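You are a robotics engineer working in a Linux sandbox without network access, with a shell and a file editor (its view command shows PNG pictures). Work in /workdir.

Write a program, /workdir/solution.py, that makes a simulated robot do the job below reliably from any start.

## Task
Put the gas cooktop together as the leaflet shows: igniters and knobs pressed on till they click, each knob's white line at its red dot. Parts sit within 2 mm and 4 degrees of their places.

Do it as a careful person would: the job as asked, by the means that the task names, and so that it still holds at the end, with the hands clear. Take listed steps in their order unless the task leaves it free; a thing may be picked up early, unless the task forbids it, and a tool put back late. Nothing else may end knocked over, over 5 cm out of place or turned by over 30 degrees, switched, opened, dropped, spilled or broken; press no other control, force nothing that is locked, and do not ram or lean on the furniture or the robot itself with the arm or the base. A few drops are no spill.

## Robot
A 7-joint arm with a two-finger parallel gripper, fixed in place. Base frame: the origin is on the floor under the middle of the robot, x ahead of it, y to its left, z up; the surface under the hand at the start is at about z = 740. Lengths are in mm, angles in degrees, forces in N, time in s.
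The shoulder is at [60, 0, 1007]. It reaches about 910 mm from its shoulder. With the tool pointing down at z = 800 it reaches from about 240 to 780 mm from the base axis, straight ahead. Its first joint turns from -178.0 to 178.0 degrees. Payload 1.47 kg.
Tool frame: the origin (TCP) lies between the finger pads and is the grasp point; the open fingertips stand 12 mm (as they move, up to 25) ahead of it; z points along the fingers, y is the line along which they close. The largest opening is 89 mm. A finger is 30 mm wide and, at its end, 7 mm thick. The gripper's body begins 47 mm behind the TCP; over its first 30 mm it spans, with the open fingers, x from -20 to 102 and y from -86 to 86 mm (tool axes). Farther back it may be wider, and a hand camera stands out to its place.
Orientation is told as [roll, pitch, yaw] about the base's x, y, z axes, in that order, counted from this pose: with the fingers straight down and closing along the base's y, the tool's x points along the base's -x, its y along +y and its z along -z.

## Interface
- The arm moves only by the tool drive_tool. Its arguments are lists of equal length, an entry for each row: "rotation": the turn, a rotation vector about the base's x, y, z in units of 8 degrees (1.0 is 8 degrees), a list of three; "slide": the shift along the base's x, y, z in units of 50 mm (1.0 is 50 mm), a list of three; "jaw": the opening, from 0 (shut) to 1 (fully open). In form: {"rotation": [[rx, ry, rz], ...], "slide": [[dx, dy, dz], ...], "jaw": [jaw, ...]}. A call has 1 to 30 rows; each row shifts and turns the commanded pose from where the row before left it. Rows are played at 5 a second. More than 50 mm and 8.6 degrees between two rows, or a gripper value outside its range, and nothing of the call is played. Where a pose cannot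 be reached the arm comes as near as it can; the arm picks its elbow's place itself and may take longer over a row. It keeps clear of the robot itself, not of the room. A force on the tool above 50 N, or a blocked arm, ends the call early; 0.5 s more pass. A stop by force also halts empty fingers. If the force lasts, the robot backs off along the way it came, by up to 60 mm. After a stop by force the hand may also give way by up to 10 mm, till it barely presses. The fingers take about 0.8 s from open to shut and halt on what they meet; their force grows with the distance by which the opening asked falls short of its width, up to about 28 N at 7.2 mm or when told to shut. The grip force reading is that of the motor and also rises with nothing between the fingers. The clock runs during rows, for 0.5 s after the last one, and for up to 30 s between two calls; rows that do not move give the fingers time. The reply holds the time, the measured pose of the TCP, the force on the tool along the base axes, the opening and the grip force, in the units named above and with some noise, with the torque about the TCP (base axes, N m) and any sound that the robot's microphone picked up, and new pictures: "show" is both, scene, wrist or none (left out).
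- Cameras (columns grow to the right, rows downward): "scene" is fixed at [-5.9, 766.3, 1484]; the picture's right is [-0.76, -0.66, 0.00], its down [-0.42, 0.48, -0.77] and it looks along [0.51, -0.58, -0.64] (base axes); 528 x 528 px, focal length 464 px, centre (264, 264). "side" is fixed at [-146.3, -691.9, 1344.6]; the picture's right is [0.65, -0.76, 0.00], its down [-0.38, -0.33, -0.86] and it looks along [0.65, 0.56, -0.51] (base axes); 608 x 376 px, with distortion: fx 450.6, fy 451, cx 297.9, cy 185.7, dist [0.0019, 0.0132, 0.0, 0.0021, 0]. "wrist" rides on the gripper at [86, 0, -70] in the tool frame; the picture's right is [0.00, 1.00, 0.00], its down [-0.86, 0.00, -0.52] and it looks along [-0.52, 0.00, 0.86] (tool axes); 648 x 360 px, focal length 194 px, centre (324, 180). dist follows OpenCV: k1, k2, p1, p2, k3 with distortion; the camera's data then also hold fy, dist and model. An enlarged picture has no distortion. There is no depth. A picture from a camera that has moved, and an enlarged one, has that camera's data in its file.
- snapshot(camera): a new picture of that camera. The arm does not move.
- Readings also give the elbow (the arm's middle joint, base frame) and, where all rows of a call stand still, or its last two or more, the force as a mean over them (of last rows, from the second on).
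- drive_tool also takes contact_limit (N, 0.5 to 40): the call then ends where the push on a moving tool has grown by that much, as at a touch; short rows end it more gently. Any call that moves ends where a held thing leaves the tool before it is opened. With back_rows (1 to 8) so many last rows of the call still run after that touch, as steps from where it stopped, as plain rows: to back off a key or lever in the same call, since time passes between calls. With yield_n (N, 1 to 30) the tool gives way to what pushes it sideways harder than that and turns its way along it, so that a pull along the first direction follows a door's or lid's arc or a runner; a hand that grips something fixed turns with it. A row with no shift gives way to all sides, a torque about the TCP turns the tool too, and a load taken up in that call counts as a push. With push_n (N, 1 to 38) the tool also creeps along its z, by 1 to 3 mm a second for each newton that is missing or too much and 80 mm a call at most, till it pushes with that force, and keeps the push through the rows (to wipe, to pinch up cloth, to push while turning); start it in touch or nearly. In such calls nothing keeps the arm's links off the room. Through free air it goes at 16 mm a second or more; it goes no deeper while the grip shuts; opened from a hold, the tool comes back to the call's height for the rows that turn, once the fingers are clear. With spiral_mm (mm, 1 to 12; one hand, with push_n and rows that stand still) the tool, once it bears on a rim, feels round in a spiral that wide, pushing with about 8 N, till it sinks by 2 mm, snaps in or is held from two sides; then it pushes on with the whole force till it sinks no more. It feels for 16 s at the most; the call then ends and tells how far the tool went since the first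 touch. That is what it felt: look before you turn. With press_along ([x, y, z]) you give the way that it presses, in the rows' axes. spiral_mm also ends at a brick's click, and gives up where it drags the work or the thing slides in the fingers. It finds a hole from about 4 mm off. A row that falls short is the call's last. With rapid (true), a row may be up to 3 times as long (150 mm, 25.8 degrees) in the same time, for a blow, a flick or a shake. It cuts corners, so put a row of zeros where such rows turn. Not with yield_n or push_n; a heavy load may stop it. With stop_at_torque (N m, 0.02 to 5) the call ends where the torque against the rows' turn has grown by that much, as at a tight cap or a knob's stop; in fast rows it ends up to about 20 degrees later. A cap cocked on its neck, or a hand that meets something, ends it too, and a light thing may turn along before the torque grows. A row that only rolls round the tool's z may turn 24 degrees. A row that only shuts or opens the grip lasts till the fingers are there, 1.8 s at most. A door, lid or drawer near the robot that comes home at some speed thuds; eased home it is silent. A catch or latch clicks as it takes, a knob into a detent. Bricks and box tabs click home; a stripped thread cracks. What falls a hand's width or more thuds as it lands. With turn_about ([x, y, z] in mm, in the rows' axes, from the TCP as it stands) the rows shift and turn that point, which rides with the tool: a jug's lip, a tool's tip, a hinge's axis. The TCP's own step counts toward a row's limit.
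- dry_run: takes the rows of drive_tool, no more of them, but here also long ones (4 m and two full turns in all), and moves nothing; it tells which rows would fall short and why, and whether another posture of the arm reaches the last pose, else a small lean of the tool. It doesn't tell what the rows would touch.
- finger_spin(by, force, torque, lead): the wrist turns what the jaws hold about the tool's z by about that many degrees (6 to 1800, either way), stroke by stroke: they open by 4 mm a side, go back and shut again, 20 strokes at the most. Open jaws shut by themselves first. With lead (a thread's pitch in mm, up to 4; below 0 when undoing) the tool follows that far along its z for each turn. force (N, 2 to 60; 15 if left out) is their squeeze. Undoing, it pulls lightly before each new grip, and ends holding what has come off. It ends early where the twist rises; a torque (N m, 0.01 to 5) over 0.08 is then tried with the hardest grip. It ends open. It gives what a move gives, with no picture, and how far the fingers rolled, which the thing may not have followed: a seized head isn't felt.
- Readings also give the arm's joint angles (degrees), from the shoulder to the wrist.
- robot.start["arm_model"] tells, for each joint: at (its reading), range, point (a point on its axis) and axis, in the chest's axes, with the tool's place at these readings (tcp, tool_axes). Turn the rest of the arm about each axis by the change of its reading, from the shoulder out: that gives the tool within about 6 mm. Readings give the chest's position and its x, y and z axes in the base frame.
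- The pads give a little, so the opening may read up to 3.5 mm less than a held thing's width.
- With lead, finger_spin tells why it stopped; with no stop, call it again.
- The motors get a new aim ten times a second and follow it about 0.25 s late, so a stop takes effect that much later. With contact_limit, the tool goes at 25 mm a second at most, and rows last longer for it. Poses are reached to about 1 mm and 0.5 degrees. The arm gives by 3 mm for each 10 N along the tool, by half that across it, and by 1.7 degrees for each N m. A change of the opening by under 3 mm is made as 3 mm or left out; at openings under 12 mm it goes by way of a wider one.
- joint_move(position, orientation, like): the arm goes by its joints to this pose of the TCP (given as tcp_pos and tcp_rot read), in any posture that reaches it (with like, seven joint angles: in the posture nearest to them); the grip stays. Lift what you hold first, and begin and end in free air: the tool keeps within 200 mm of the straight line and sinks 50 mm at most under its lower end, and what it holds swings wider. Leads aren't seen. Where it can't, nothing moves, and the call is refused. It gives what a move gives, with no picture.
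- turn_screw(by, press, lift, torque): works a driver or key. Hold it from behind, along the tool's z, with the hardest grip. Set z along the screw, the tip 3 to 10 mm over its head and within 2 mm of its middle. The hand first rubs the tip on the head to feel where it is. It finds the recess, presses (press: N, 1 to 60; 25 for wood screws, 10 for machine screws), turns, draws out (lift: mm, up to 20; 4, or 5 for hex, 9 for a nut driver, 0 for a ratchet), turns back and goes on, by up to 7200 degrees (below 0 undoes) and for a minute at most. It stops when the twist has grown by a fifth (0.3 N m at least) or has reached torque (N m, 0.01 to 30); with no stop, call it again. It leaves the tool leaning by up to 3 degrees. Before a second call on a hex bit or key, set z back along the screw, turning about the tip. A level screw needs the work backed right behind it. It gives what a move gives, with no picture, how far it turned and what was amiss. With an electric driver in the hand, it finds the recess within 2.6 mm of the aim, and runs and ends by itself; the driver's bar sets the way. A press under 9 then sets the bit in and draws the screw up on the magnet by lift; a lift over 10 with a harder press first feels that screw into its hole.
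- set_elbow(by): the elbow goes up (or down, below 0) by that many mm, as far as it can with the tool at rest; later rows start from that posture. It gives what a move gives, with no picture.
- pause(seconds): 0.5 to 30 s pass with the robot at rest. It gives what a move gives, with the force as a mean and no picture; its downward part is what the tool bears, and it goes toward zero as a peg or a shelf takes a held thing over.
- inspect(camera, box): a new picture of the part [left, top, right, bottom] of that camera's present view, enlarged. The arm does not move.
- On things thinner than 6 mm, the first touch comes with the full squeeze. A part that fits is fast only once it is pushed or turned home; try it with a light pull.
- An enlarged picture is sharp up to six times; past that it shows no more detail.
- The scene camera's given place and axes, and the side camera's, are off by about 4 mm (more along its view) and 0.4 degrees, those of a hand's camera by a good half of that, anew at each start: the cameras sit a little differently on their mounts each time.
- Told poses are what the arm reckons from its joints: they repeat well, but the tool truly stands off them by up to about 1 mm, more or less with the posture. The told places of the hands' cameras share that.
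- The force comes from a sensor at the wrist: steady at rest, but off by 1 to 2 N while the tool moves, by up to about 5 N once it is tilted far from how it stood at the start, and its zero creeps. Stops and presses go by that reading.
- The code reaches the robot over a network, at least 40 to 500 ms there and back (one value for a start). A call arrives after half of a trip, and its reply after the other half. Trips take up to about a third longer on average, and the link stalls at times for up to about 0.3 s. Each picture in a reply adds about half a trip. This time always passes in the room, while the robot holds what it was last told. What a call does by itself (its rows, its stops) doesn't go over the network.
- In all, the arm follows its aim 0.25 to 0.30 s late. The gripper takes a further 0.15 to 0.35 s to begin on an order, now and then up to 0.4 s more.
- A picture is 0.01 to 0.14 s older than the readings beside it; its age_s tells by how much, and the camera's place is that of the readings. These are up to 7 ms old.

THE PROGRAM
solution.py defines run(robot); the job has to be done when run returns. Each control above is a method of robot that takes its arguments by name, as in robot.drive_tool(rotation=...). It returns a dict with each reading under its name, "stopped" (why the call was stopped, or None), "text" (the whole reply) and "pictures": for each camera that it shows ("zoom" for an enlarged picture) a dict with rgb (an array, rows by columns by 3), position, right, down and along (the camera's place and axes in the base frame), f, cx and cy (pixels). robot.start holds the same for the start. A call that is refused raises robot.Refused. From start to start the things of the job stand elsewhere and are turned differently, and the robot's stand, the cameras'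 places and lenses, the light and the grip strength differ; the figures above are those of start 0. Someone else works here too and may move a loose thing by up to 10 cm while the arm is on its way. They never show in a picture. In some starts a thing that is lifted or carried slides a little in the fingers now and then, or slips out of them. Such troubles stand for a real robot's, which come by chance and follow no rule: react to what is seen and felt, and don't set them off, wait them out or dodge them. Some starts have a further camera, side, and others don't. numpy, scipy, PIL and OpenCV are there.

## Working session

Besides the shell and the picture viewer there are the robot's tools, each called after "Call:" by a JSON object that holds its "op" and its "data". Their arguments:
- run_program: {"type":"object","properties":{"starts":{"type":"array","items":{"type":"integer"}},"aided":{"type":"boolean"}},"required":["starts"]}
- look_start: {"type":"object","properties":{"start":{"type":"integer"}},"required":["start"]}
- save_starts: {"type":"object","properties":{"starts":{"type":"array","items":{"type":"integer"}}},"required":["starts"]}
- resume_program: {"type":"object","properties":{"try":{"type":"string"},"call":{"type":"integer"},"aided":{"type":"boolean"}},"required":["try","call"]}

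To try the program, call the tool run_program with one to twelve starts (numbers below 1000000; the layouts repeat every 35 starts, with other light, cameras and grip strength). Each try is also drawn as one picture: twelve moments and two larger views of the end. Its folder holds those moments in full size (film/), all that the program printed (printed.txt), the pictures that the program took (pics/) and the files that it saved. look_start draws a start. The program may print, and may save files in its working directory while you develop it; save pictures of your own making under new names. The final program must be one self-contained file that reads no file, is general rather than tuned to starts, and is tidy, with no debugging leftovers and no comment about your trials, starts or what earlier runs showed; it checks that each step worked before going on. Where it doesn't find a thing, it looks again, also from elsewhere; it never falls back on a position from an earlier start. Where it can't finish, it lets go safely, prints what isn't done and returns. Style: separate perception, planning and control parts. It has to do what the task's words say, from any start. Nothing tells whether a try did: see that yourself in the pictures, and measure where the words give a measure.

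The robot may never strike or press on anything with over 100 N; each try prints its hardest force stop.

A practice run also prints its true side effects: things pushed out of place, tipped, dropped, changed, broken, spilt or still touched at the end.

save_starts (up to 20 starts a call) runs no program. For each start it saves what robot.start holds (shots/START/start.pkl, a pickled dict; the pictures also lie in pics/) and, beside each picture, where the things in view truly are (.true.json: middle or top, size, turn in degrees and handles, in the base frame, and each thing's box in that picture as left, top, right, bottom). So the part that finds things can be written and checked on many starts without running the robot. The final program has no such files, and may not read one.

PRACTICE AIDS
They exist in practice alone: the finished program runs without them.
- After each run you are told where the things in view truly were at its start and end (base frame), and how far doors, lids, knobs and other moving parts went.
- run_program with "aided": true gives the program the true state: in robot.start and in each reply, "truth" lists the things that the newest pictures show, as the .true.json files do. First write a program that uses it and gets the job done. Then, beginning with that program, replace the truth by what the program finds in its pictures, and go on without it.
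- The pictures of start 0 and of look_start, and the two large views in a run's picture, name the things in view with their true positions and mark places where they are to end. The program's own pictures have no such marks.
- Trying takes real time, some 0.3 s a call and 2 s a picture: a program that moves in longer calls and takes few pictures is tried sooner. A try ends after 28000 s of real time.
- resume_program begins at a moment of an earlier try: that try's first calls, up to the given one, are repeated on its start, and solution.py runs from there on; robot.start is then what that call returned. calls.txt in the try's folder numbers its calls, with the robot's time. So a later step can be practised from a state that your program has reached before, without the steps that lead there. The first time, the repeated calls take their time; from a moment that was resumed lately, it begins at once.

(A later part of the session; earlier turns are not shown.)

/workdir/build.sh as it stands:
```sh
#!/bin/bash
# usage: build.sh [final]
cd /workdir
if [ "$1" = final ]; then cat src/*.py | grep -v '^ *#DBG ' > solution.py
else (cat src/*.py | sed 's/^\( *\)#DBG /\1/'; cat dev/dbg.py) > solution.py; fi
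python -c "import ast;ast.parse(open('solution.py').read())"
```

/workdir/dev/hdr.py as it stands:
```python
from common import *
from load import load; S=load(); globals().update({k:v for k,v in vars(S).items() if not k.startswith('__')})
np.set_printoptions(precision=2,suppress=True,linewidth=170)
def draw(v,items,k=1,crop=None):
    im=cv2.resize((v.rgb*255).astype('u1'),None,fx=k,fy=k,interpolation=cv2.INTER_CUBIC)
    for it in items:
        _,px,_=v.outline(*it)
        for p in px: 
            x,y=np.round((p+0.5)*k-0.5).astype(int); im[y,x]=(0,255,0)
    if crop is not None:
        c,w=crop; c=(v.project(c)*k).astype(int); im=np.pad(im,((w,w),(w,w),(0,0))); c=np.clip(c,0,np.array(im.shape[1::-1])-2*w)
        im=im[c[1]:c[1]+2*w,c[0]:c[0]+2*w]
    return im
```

Call:
{"op": "resume_program", "data": {"try": "063_start131", "call": 62}}

```text
start 131: the program ran to its end; ended at 132 s after 1 calls; force stops 0; side effects: ck igniter1 on the floor; picture: runs/065_start131/film.png
truly, at the start (base frame, mm): large burner base middle [503.0, 280.0, 749.0], turned -113.0 degrees; large burner crown middle [516.0, 406.0, 749.0], turned 156.0 degrees; large burner cap middle [349.0, 373.0, 747.0], turned 158.0 degrees; pan support middle [770.0, 327.0, 766.0], turned 139.0 degrees; knob seal middle [369.0, -98.0, 744.0], turned -62.0 degrees; knob collar middle [359.0, -208.0, 745.0], turned 10.0 degrees; small burner base middle [512.0, -437.0, 749.0], turned 59.0 degrees; small burner crown middle [486.0, -567.0, 749.0], turned -82.0 degrees; small burner cap middle [360.0, -471.0, 747.0], turned -164.0 degrees; pan support middle [699.0, -433.0, 766.0], turned -82.0 degrees; knob seal middle [322.0, 72.0, 744.0], turned -152.0 degrees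; knob collar middle [355.0, -336.0, 745.0], turned -90.0 degrees; igniter middle [370.0, 32.0, 765.0], turned -90.0 degrees; burner knob middle [364.0, 192.0, 753.0], turned 162.0 degrees; igniter middle [334.0, -39.0, 744.0], turned 38.0 degrees; burner knob middle [388.0, 115.0, 753.0], turned -171.0 degrees
truly, at the end (base frame, mm): large burner base middle [503.0, 280.0, 749.0], turned -113.0 degrees; large burner crown middle [516.0, 406.0, 749.0], turned 156.0 degrees; large burner cap middle [349.0, 373.0, 747.0], turned 158.0 degrees; pan support middle [770.0, 327.0, 766.0], turned 139.0 degrees; knob seal middle [369.0, -98.0, 744.0], turned -62.0 degrees; knob collar middle [359.0, -208.0, 745.0], turned 10.0 degrees; small burner base middle [512.0, -437.0, 749.0], turned 59.0 degrees; small burner crown middle [486.0, -567.0, 749.0], turned -82.0 degrees; small burner cap middle [360.0, -471.0, 747.0], turned -164.0 degrees; pan support middle [699.0, -433.0, 766.0], turned -82.0 degrees; knob seal middle [322.0, 72.0, 744.0], turned -152.0 degrees; knob collar middle [355.0, -336.0, 745.0], turned -90.0 degrees; igniter middle [370.0, 32.0, 765.0], turned -90.0 degrees; burner knob middle [364.0, 192.0, 753.0], turned 162.0 degrees; igniter middle [201.0, -42.0, 5.0], turned -50.0 degrees; burner knob middle [388.0, 115.0, 753.0], turned -171.0 degrees
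{'stopped': None, 'clock': 131.6, 'tcp_pos': [330.7, -42.4, 771.4], 'tcp_rot': [0.0, -0.1, -142.1], 'contact_force': [0.4, 0.0, 0.1], 'gripper_width': 20.8, 'joint angles': [-8.7, -11.1, -0.3, 168.5, -0.3, 22.7, -46.6], 'heard': 'thud'}
```

Call:
{"op": "resume_program", "data": {"try": "063_start131", "call": 61}}

```text
start 131: the program ran to its end; ended at 128 s after 1 calls; force stops 0; side effects: ck igniter1 on the floor; picture: runs/066_start131/film.png
truly, at the start (base frame, mm): large burner base middle [503.0, 280.0, 749.0], turned -113.0 degrees; large burner crown middle [516.0, 406.0, 749.0], turned 156.0 degrees; large burner cap middle [349.0, 373.0, 747.0], turned 158.0 degrees; pan support middle [770.0, 327.0, 766.0], turned 139.0 degrees; knob seal middle [369.0, -98.0, 744.0], turned -62.0 degrees; knob collar middle [359.0, -208.0, 745.0], turned 10.0 degrees; small burner base middle [512.0, -437.0, 749.0], turned 59.0 degrees; small burner crown middle [486.0, -567.0, 749.0], turned -82.0 degrees; small burner cap middle [360.0, -471.0, 747.0], turned -164.0 degrees; pan support middle [699.0, -433.0, 766.0], turned -82.0 degrees; knob seal middle [322.0, 72.0, 744.0], turned -152.0 degrees; knob collar middle [355.0, -336.0, 745.0], turned -90.0 degrees; igniter middle [370.0, 32.0, 765.0], turned -90.0 degrees; burner knob middle [364.0, 192.0, 753.0], turned 162.0 degrees; igniter middle [334.0, -39.0, 744.0], turned 38.0 degrees; burner knob middle [388.0, 115.0, 753.0], turned -171.0 degrees
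truly, at the end (base frame, mm): large burner base middle [503.0, 280.0, 749.0], turned -113.0 degrees; large burner crown middle [516.0, 406.0, 749.0], turned 156.0 degrees; large burner cap middle [349.0, 373.0, 747.0], turned 158.0 degrees; pan support middle [770.0, 327.0, 766.0], turned 139.0 degrees; knob seal middle [369.0, -98.0, 744.0], turned -62.0 degrees; knob collar middle [359.0, -208.0, 745.0], turned 10.0 degrees; small burner base middle [512.0, -437.0, 749.0], turned 59.0 degrees; small burner crown middle [486.0, -567.0, 749.0], turned -82.0 degrees; small burner cap middle [360.0, -471.0, 747.0], turned -164.0 degrees; pan support middle [699.0, -433.0, 766.0], turned -82.0 degrees; knob seal middle [322.0, 72.0, 744.0], turned -152.0 degrees; knob collar middle [355.0, -336.0, 745.0], turned -90.0 degrees; igniter middle [370.0, 32.0, 765.0], turned -90.0 degrees; burner knob middle [364.0, 192.0, 753.0], turned 162.0 degrees; igniter middle [239.0, -17.0, 13.0], turned -59.0 degrees; burner knob middle [388.0, 115.0, 753.0], turned -171.0 degrees
{'stopped': None, 'clock': 128.0, 'tcp_pos': [330.8, -42.5, 797.6], 'tcp_rot': [0.0, -0.1, -142.1], 'contact_force': [0.0, 0.0, -0.1], 'gripper_width': 20.8, 'joint angles': [-8.7, -17.9, -0.2, 167.8, -0.2, 30.2, -46.6]}
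```

Call:
{"op": "resume_program", "data": {"try": "063_start131", "call": 60}}

```text
start 131: the program ran to its end; ended at 127 s after 1 calls; force stops 0; side effects: none; picture: runs/067_start131/film.png
truly, at the start (base frame, mm): large burner base middle [503.0, 280.0, 749.0], turned -113.0 degrees; large burner crown middle [516.0, 406.0, 749.0], turned 156.0 degrees; large burner cap middle [349.0, 373.0, 747.0], turned 158.0 degrees; pan support middle [770.0, 327.0, 766.0], turned 139.0 degrees; knob seal middle [369.0, -98.0, 744.0], turned -62.0 degrees; knob collar middle [359.0, -208.0, 745.0], turned 10.0 degrees; small burner base middle [512.0, -437.0, 749.0], turned 59.0 degrees; small burner crown middle [486.0, -567.0, 749.0], turned -82.0 degrees; small burner cap middle [360.0, -471.0, 747.0], turned -164.0 degrees; pan support middle [699.0, -433.0, 766.0], turned -82.0 degrees; knob seal middle [322.0, 72.0, 744.0], turned -152.0 degrees; knob collar middle [355.0, -336.0, 745.0], turned -90.0 degrees; igniter middle [370.0, 32.0, 765.0], turned -90.0 degrees; burner knob middle [364.0, 192.0, 753.0], turned 162.0 degrees; igniter middle [334.0, -39.0, 744.0], turned 38.0 degrees; burner knob middle [388.0, 115.0, 753.0], turned -171.0 degrees
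truly, at the end (base frame, mm): large burner base middle [503.0, 280.0, 749.0], turned -113.0 degrees; large burner crown middle [516.0, 406.0, 749.0], turned 156.0 degrees; large burner cap middle [349.0, 373.0, 747.0], turned 158.0 degrees; pan support middle [770.0, 327.0, 766.0], turned 139.0 degrees; knob seal middle [369.0, -98.0, 744.0], turned -62.0 degrees; knob collar middle [359.0, -208.0, 745.0], turned 10.0 degrees; small burner base middle [512.0, -437.0, 749.0], turned 59.0 degrees; small burner crown middle [486.0, -567.0, 749.0], turned -82.0 degrees; small burner cap middle [360.0, -471.0, 747.0], turned -164.0 degrees; pan support middle [699.0, -433.0, 766.0], turned -82.0 degrees; knob seal middle [322.0, 72.0, 744.0], turned -152.0 degrees; knob collar middle [355.0, -336.0, 745.0], turned -90.0 degrees; igniter middle [370.0, 32.0, 765.0], turned -90.0 degrees; burner knob middle [364.0, 192.0, 753.0], turned 162.0 degrees; igniter middle [334.0, -39.0, 744.0], turned 38.0 degrees; burner knob middle [388.0, 115.0, 753.0], turned -171.0 degrees
{'stopped': None, 'clock': 126.2, 'tcp_pos': [331.2, -42.9, 821.0], 'tcp_rot': [0.3, 0.1, -140.3], 'contact_force': [0.2, 0.0, 0.0], 'gripper_width': 20.8, 'joint angles': [-8.6, -23.5, -0.4, 167.0, -0.5, 36.2, -48.3]}
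```

```bash
cd /workdir && cat > solution.py <<'EOF'
import numpy as np
from PIL import Image
def run(robot):
    ims = []
    for i in range(8):
        r = robot.drive_tool(slide=[[-0.001, 0.001, -2.93/50]], rotation=[[-0.3/64, -0.2/64, -1.8/64]], jaw=[20.8/89], show="wrist")
        print(i, r['clock'], r['tcp_pos'], r['contact_force'], r.get('heard'), [(t.get('name'), t.get('middle')) for t in r.get('truth', []) if 'igniter' in str(t.get('name'))])
        ims.append(r['pictures']['wrist']['rgb'])
    Image.fromarray(np.vstack([np.hstack(ims[i:i+2]) for i in range(0, 8, 2)])).save('glide_steps.png')
EOF
```

```text
(no output)
```

Call:
{"op": "resume_program", "data": {"try": "063_start131", "call": 60, "aided": true}}

```text
start 131: the program ran to its end; ended at 135 s after 8 calls; force stops 0; side effects: ck igniter1 on the floor; picture: runs/068_start131/film.png
truly, at the start (base frame, mm): large burner base middle [503.0, 280.0, 749.0], turned -113.0 degrees; large burner crown middle [516.0, 406.0, 749.0], turned 156.0 degrees; large burner cap middle [349.0, 373.0, 747.0], turned 158.0 degrees; pan support middle [770.0, 327.0, 766.0], turned 139.0 degrees; knob seal middle [369.0, -98.0, 744.0], turned -62.0 degrees; knob collar middle [359.0, -208.0, 745.0], turned 10.0 degrees; small burner base middle [512.0, -437.0, 749.0], turned 59.0 degrees; small burner crown middle [486.0, -567.0, 749.0], turned -82.0 degrees; small burner cap middle [360.0, -471.0, 747.0], turned -164.0 degrees; pan support middle [699.0, -433.0, 766.0], turned -82.0 degrees; knob seal middle [322.0, 72.0, 744.0], turned -152.0 degrees; knob collar middle [355.0, -336.0, 745.0], turned -90.0 degrees; igniter middle [370.0, 32.0, 765.0], turned -90.0 degrees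; burner knob middle [364.0, 192.0, 753.0], turned 162.0 degrees; igniter middle [334.0, -39.0, 744.0], turned 38.0 degrees; burner knob middle [388.0, 115.0, 753.0], turned -171.0 degrees
truly, at the end (base frame, mm): large burner base middle [503.0, 280.0, 749.0], turned -113.0 degrees; large burner crown middle [516.0, 406.0, 749.0], turned 156.0 degrees; large burner cap middle [349.0, 373.0, 747.0], turned 158.0 degrees; pan support middle [770.0, 327.0, 766.0], turned 139.0 degrees; knob seal middle [369.0, -98.0, 744.0], turned -62.0 degrees; knob collar middle [359.0, -208.0, 745.0], turned 10.0 degrees; small burner base middle [512.0, -437.0, 749.0], turned 59.0 degrees; small burner crown middle [486.0, -567.0, 749.0], turned -82.0 degrees; small burner cap middle [360.0, -471.0, 747.0], turned -164.0 degrees; pan support middle [699.0, -433.0, 766.0], turned -82.0 degrees; knob seal middle [322.0, 72.0, 744.0], turned -152.0 degrees; knob collar middle [355.0, -336.0, 745.0], turned -90.0 degrees; igniter middle [370.0, 32.0, 765.0], turned -90.0 degrees; burner knob middle [364.0, 192.0, 753.0], turned 162.0 degrees; igniter middle [201.0, -42.0, 5.0], turned -50.0 degrees; burner knob middle [388.0, 115.0, 753.0], turned -171.0 degrees
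0 127.2 [330.5, -42.6, 817.9] [0.2, -0.2, -0.2] None [('igniter', None), ('igniter', None)]
1 128.3 [330.5, -42.4, 814.6] [0.1, -0.1, 0.1] None [('igniter', None), ('igniter', None)]
2 129.4 [330.8, -42.5, 812.4] [0.5, -0.2, 0.1] None [('igniter', None), ('igniter', None)]
3 130.5 [330.6, -42.5, 809.6] [0.2, 0.0, 0.2] None [('igniter', None), ('igniter', None)]
4 131.6 [330.8, -42.4, 806.2] [0.1, -0.2, -0.1] thud [('igniter', None), ('igniter', None)]
5 132.7 [330.0, -41.8, 803.1] [0.0, 0.0, -0.1] None [('igniter', None), ('igniter', None)]
6 133.8 [330.1, -42.2, 800.4] [0.1, -0.3, -0.1] None [('igniter', None), ('igniter', None)]
7 134.9 [330.4, -42.2, 797.2] [0.2, 0.1, -0.1] None [('igniter', None), ('igniter', None)]
```

```bash
cd /workdir && ./build.sh final && ls runs/068_start131
```

```text
calls.txt
film
film.png
glide_steps.png
pics
printed.txt
solution.py
```

View /workdir/runs/068_start131/glide_steps.png

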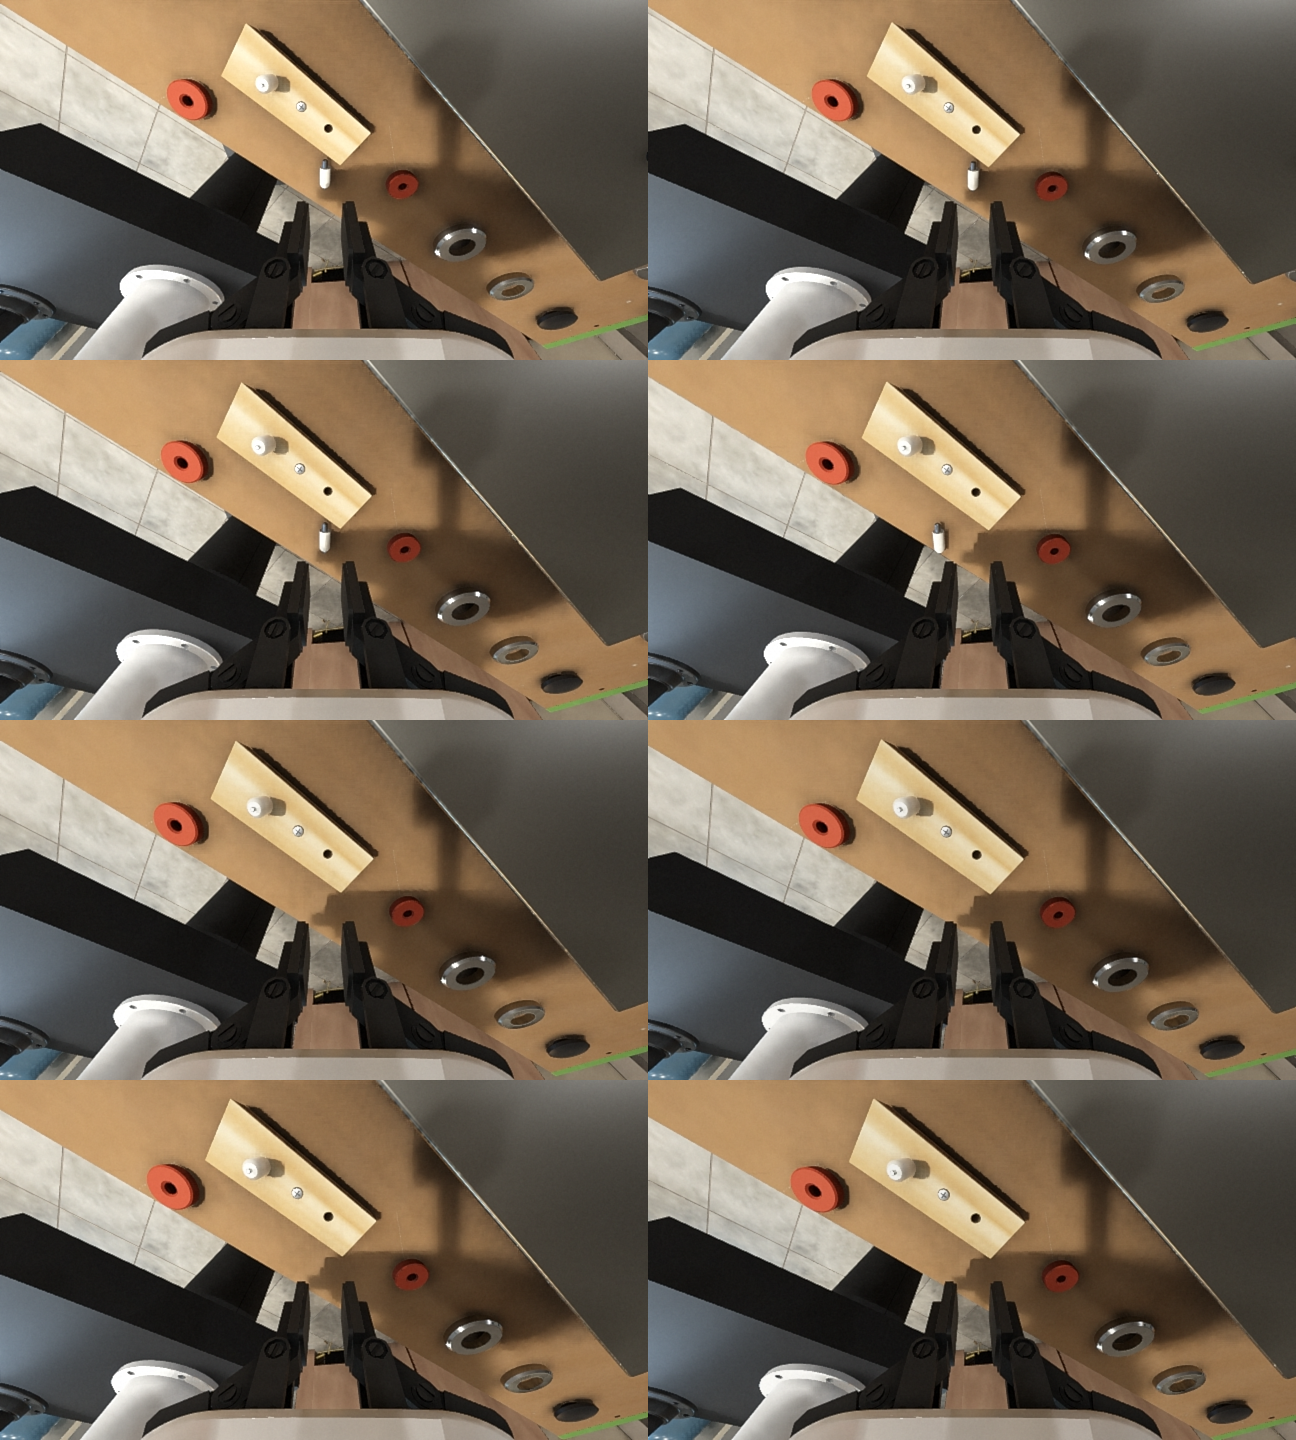

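```bash
cd /workdir && for s in 129 130 132 133 134 135 136 137 138 139 141; do echo "== $s"; cat runs/063_start$s/printed.txt; ls runs/063_start$s/pics/*.png | tail -6 | xargs -n1 basename | tr '\n' ' '; echo; done; cat dev/sh.py
```

```text
== 129
large burner cap: the fingers did not get hold of it
The cooktop is put together.
557_wrist.png 565_zoom.png 569_zoom.png 572_zoom.png 575_zoom.png 578_zoom.png 
== 130
igniter: it does not lie as it was laid
igniter: it does not lie as it was laid
The cooktop is put together.
582_wrist.png 588_zoom.png 591_zoom.png 595_zoom.png 598_zoom.png 601_zoom.png 
== 132
large burner cap: it slipped out of the fingers
pan support: it has slid too far in the fingers
pan support: it does not look right
The cooktop is put together.
622_zoom.png 637_zoom.png 648_zoom.png 651_zoom.png 654_zoom.png 657_zoom.png 
== 133
pan support: it slipped out of the fingers
The cooktop is put together.
554_wrist.png 562_zoom.png 565_zoom.png 568_zoom.png 571_zoom.png 574_zoom.png 
== 134
The cooktop is put together.
566_wrist.png 572_zoom.png 576_zoom.png 579_zoom.png 582_zoom.png 586_zoom.png 
== 135
The cooktop is put together.
554_wrist.png 560_zoom.png 564_zoom.png 567_zoom.png 570_zoom.png 574_zoom.png 
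== 136
The cooktop is put together.
562_wrist.png 568_zoom.png 572_zoom.png 575_zoom.png 579_zoom.png 583_zoom.png 
== 137
pan support: it has slid too far in the fingers
pan support: there was no room to grip it
The cooktop is put together.
594_wrist.png 600_zoom.png 603_zoom.png 606_zoom.png 609_zoom.png 612_zoom.png 
== 138
igniter: it does not lie as it was laid
small burner base: it no longer shows where it lay
The cooktop is put together.
552_wrist.png 559_zoom.png 563_zoom.png 566_zoom.png 569_zoom.png 572_zoom.png 
== 139
The cooktop is put together.
548_zoom.png 563_zoom.png 574_zoom.png 577_zoom.png 580_zoom.png 583_zoom.png 
== 141
small burner cap: it slipped out of the fingers
burner knob: the fingers did not get hold of it
pan support: it slipped out of the fingers
The cooktop is put together.
594_wrist.png 600_zoom.png 604_zoom.png 607_zoom.png 610_zoom.png 613_zoom.png 
from hdr import *
import os,sys
KN={k.name:k for k in KINDS}
def shots(run):
    path=f'/workdir/runs/{run}'
    L=pickle.load(open(path+'/shots.pkl','rb'))
    fs=[f for f in sorted(glob.glob(path+'/pics/*.png')) if not os.path.basename(f).startswith('000')]
    fs=fs[len(fs)-len(L):] if len(fs)>=len(L) else fs
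    out={}
    for f,d in zip(fs,L):
        d['file']=f; out[d['call']]=d
    return out
def view(d,mask=True):
    p=loadpic(d['file']); v=View(p,told_camera(p) if abs(d['mount'][0,3])<40 else d['tool'],d['mount'])
    if mask: v.mask(hand_shape(round(d['opening'])),d['tool'])
    return v
def world(d):
    W=World(d['cooktop']); W.fitted=[Thing(KN[n],f) for n,f in d['fitted']]; W.loose=[Thing(KN[n],f,m) for n,f,m in d['loose']]; return W
def overlay(d,after=None,k=1):
    v=view(d,False); items=[]; e=after or d
    if e['cooktop'] is not None:
        items=[b for b in world(e).bodies() if b[0] is not LEAFLET]
    if e['load']: items.append((KN[e['load'][0]].shape,d['tool']@e['load'][1]))
    im=draw(v,items,k); cv2.putText(im,f"{d['call']} {d['tag']}",(4,14),0,0.45,(255,255,0),1); return im
if __name__=='__main__':
    S_=shots(sys.argv[1])
    if len(sys.argv)==2:
        print(' | '.join(f"{c} {d['tag']}" for c,d in S_.items()))
    else:
        cs=list(S_); ims=[]
        for a in sys.argv[2:]:
            raw=a.endswith('r'); nxt=a.endswith('n'); c=int(a.rstrip('rn')); d=S_[c]
            ims.append((view(d).rgb*255).astype('u1') if raw else overlay(d,S_[cs[cs.index(c)+1]] if nxt else None))
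        sheet(ims,2,'/tmp/a.png')
```

```bash
cd /workdir && cat > dev/endpics.py <<'EOF'
import sys,glob,numpy as np,cv2
from PIL import Image
rows=[]
for r in sys.argv[1:]:
    fs=sorted(glob.glob(f'/workdir/runs/{r}/pics/*.png'))[-4:]
    ims=[]
    for f in fs:
        im=np.array(Image.open(f).convert('RGB'))
        h,w=im.shape[:2]
        im=cv2.resize(im[:, max(0,(w-h)//2-20):(w+h)//2+20],(380,340),interpolation=cv2.INTER_AREA)
        cv2.putText(im,r[-3:]+' '+f.split('/')[-1][:3],(4,16),0,0.55,(255,255,0),2)
        ims.append(im)
    rows.append(np.hstack(ims))
Image.fromarray(np.vstack(rows)).save('/tmp/a.png')
EOF
python dev/endpics.py 063_start129 063_start130 063_start134 063_start137 063_start141
```

```text
(no output)
```

View /tmp/a.png

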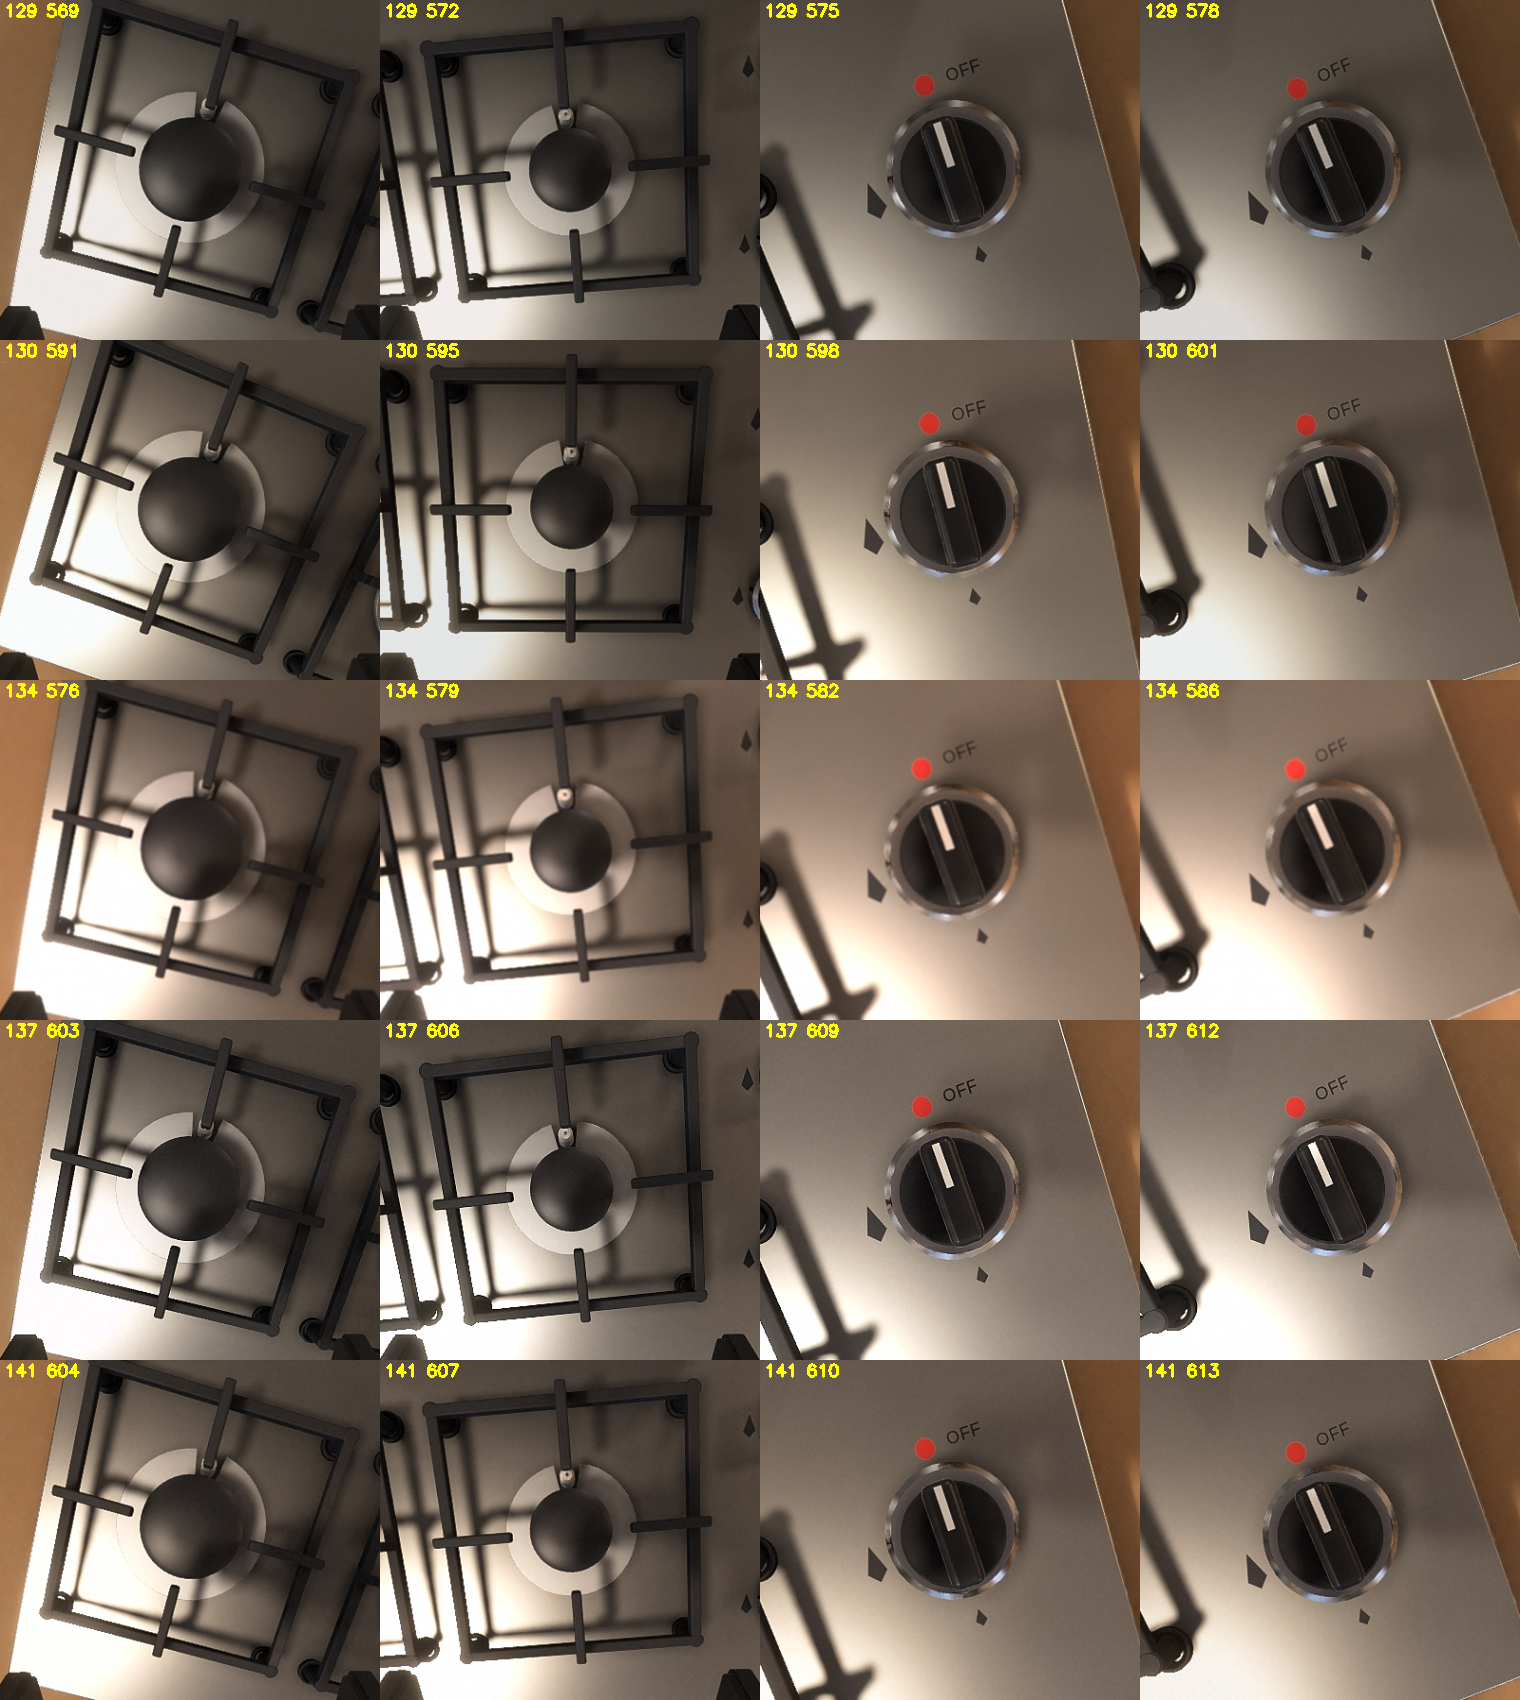

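```bash
cd /workdir && cat > dev/range.py <<'EOF'
import sys,glob,numpy as np,cv2,os
from PIL import Image
r,a,b=sys.argv[1],int(sys.argv[2]),int(sys.argv[3])
fs=[f for f in sorted(glob.glob(f'/workdir/runs/{r}/pics/*.png')) if a<=int(os.path.basename(f)[:3])<=b]
ims=[]
for f in fs:
    im=cv2.resize(np.array(Image.open(f).convert('RGB')),(405,225),interpolation=cv2.INTER_AREA)
    cv2.putText(im,os.path.basename(f)[:-4],(4,16),0,0.55,(255,255,0),2)
    ims.append(im)
while len(ims)%4: ims.append(np.zeros_like(ims[0]))
Image.fromarray(np.vstack([np.hstack(ims[i:i+4]) for i in range(0,len(ims),4)])).save('/tmp/a.png')
print(len(fs))
EOF
python dev/range.py 063_start130 50 215
```

```text
26
```

View /tmp/a.png

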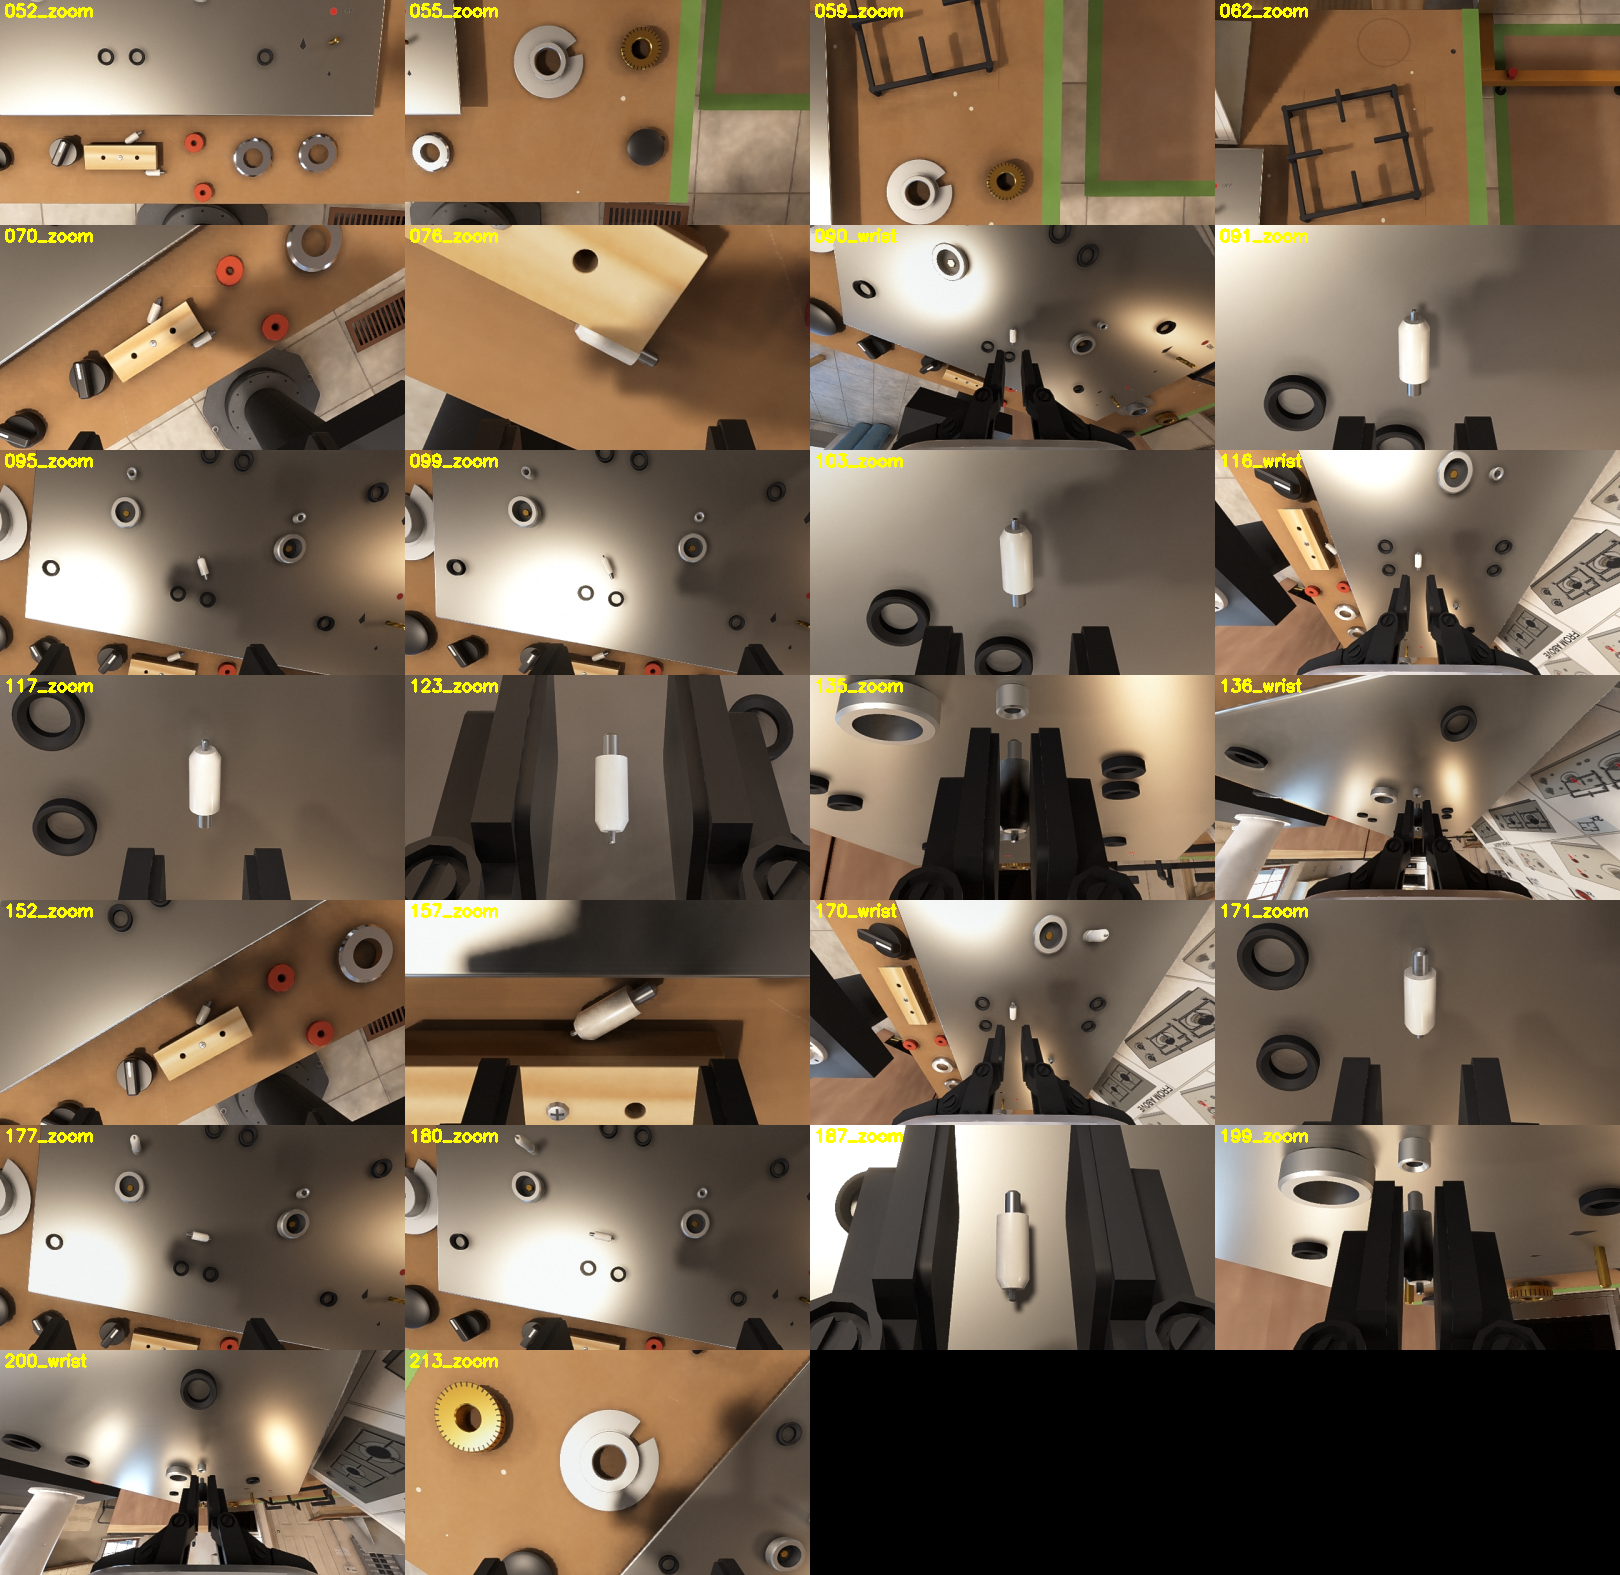

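```bash
cd /workdir && ./build.sh final && cmp solution.py dev/final_v2.py && python dev/lint.py solution.py; grep -nEi "DBG|truth|open\(|pickle|\.load\(|trial|start [0-9]|earlier run|TODO|debug|imread|imwrite|\.save\(" solution.py; sed -n 1,40p solution.py; grep -n "^# [A-Z]" solution.py
```

```text
unused arg support_guesses kind
unused arg igniter_guesses kind
unused arg skin spacing
unused arg edges eye
unused arg edges eye
"""Puts the gas cooktop together in the leaflet's order: igniters, burner bases, crowns and caps,
then knob seals, collars and knobs, and last the pan supports.

Perception draws models of the cooktop and its parts onto the edges in the hand camera's pictures.
Planning chooses grips, places and routes that keep clear of all that was seen.
Control takes each part, lines it up by sight, seats it by touch, and checks it by its click or by a picture.
After a setback the part is looked for afresh and gets another go.
"""

import collections
import contextlib
import functools
import itertools
import math
from dataclasses import dataclass, replace

import cv2
import numpy as np
from scipy import ndimage, optimize
from scipy.spatial.transform import Rotation


# ----------------------------------------------------------------------------
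# Geometry (mm and degrees; a pose is a 4 x 4 matrix)
# ----------------------------------------------------------------------------

UP = np.array([0.0, 0.0, 1.0])
FINGERS_DOWN = np.diag([-1.0, 1.0, -1.0])


def unit(v):
    return v / (np.linalg.norm(v, axis=-1, keepdims=True) + 1e-12)


def wrap(angle, period=360.0):
    return (angle + period / 2) % period - period / 2


def heading(v):
    return math.degrees(math.atan2(v[1], v[0]))
24:# Geometry (mm and degrees; a pose is a 4 x 4 matrix)
106:# Solids: they tell how far a point is from them and which edges an eye would see
308:# The product and the hand
310:# The cooktop's frame lies in the middle of its top, with x towards its back
483:# Perception: pictures, and fitting shapes to the edges in them
661:# Perception: the cooktop
787:# Perception: the parts
1061:# Perception: what stands where
1226:# Planning: reach, grips and routes
1669:# Control: the arm, its fingers and its camera
1863:# Control: looking around
2104:# Control: handling the parts
2366:# The job
```

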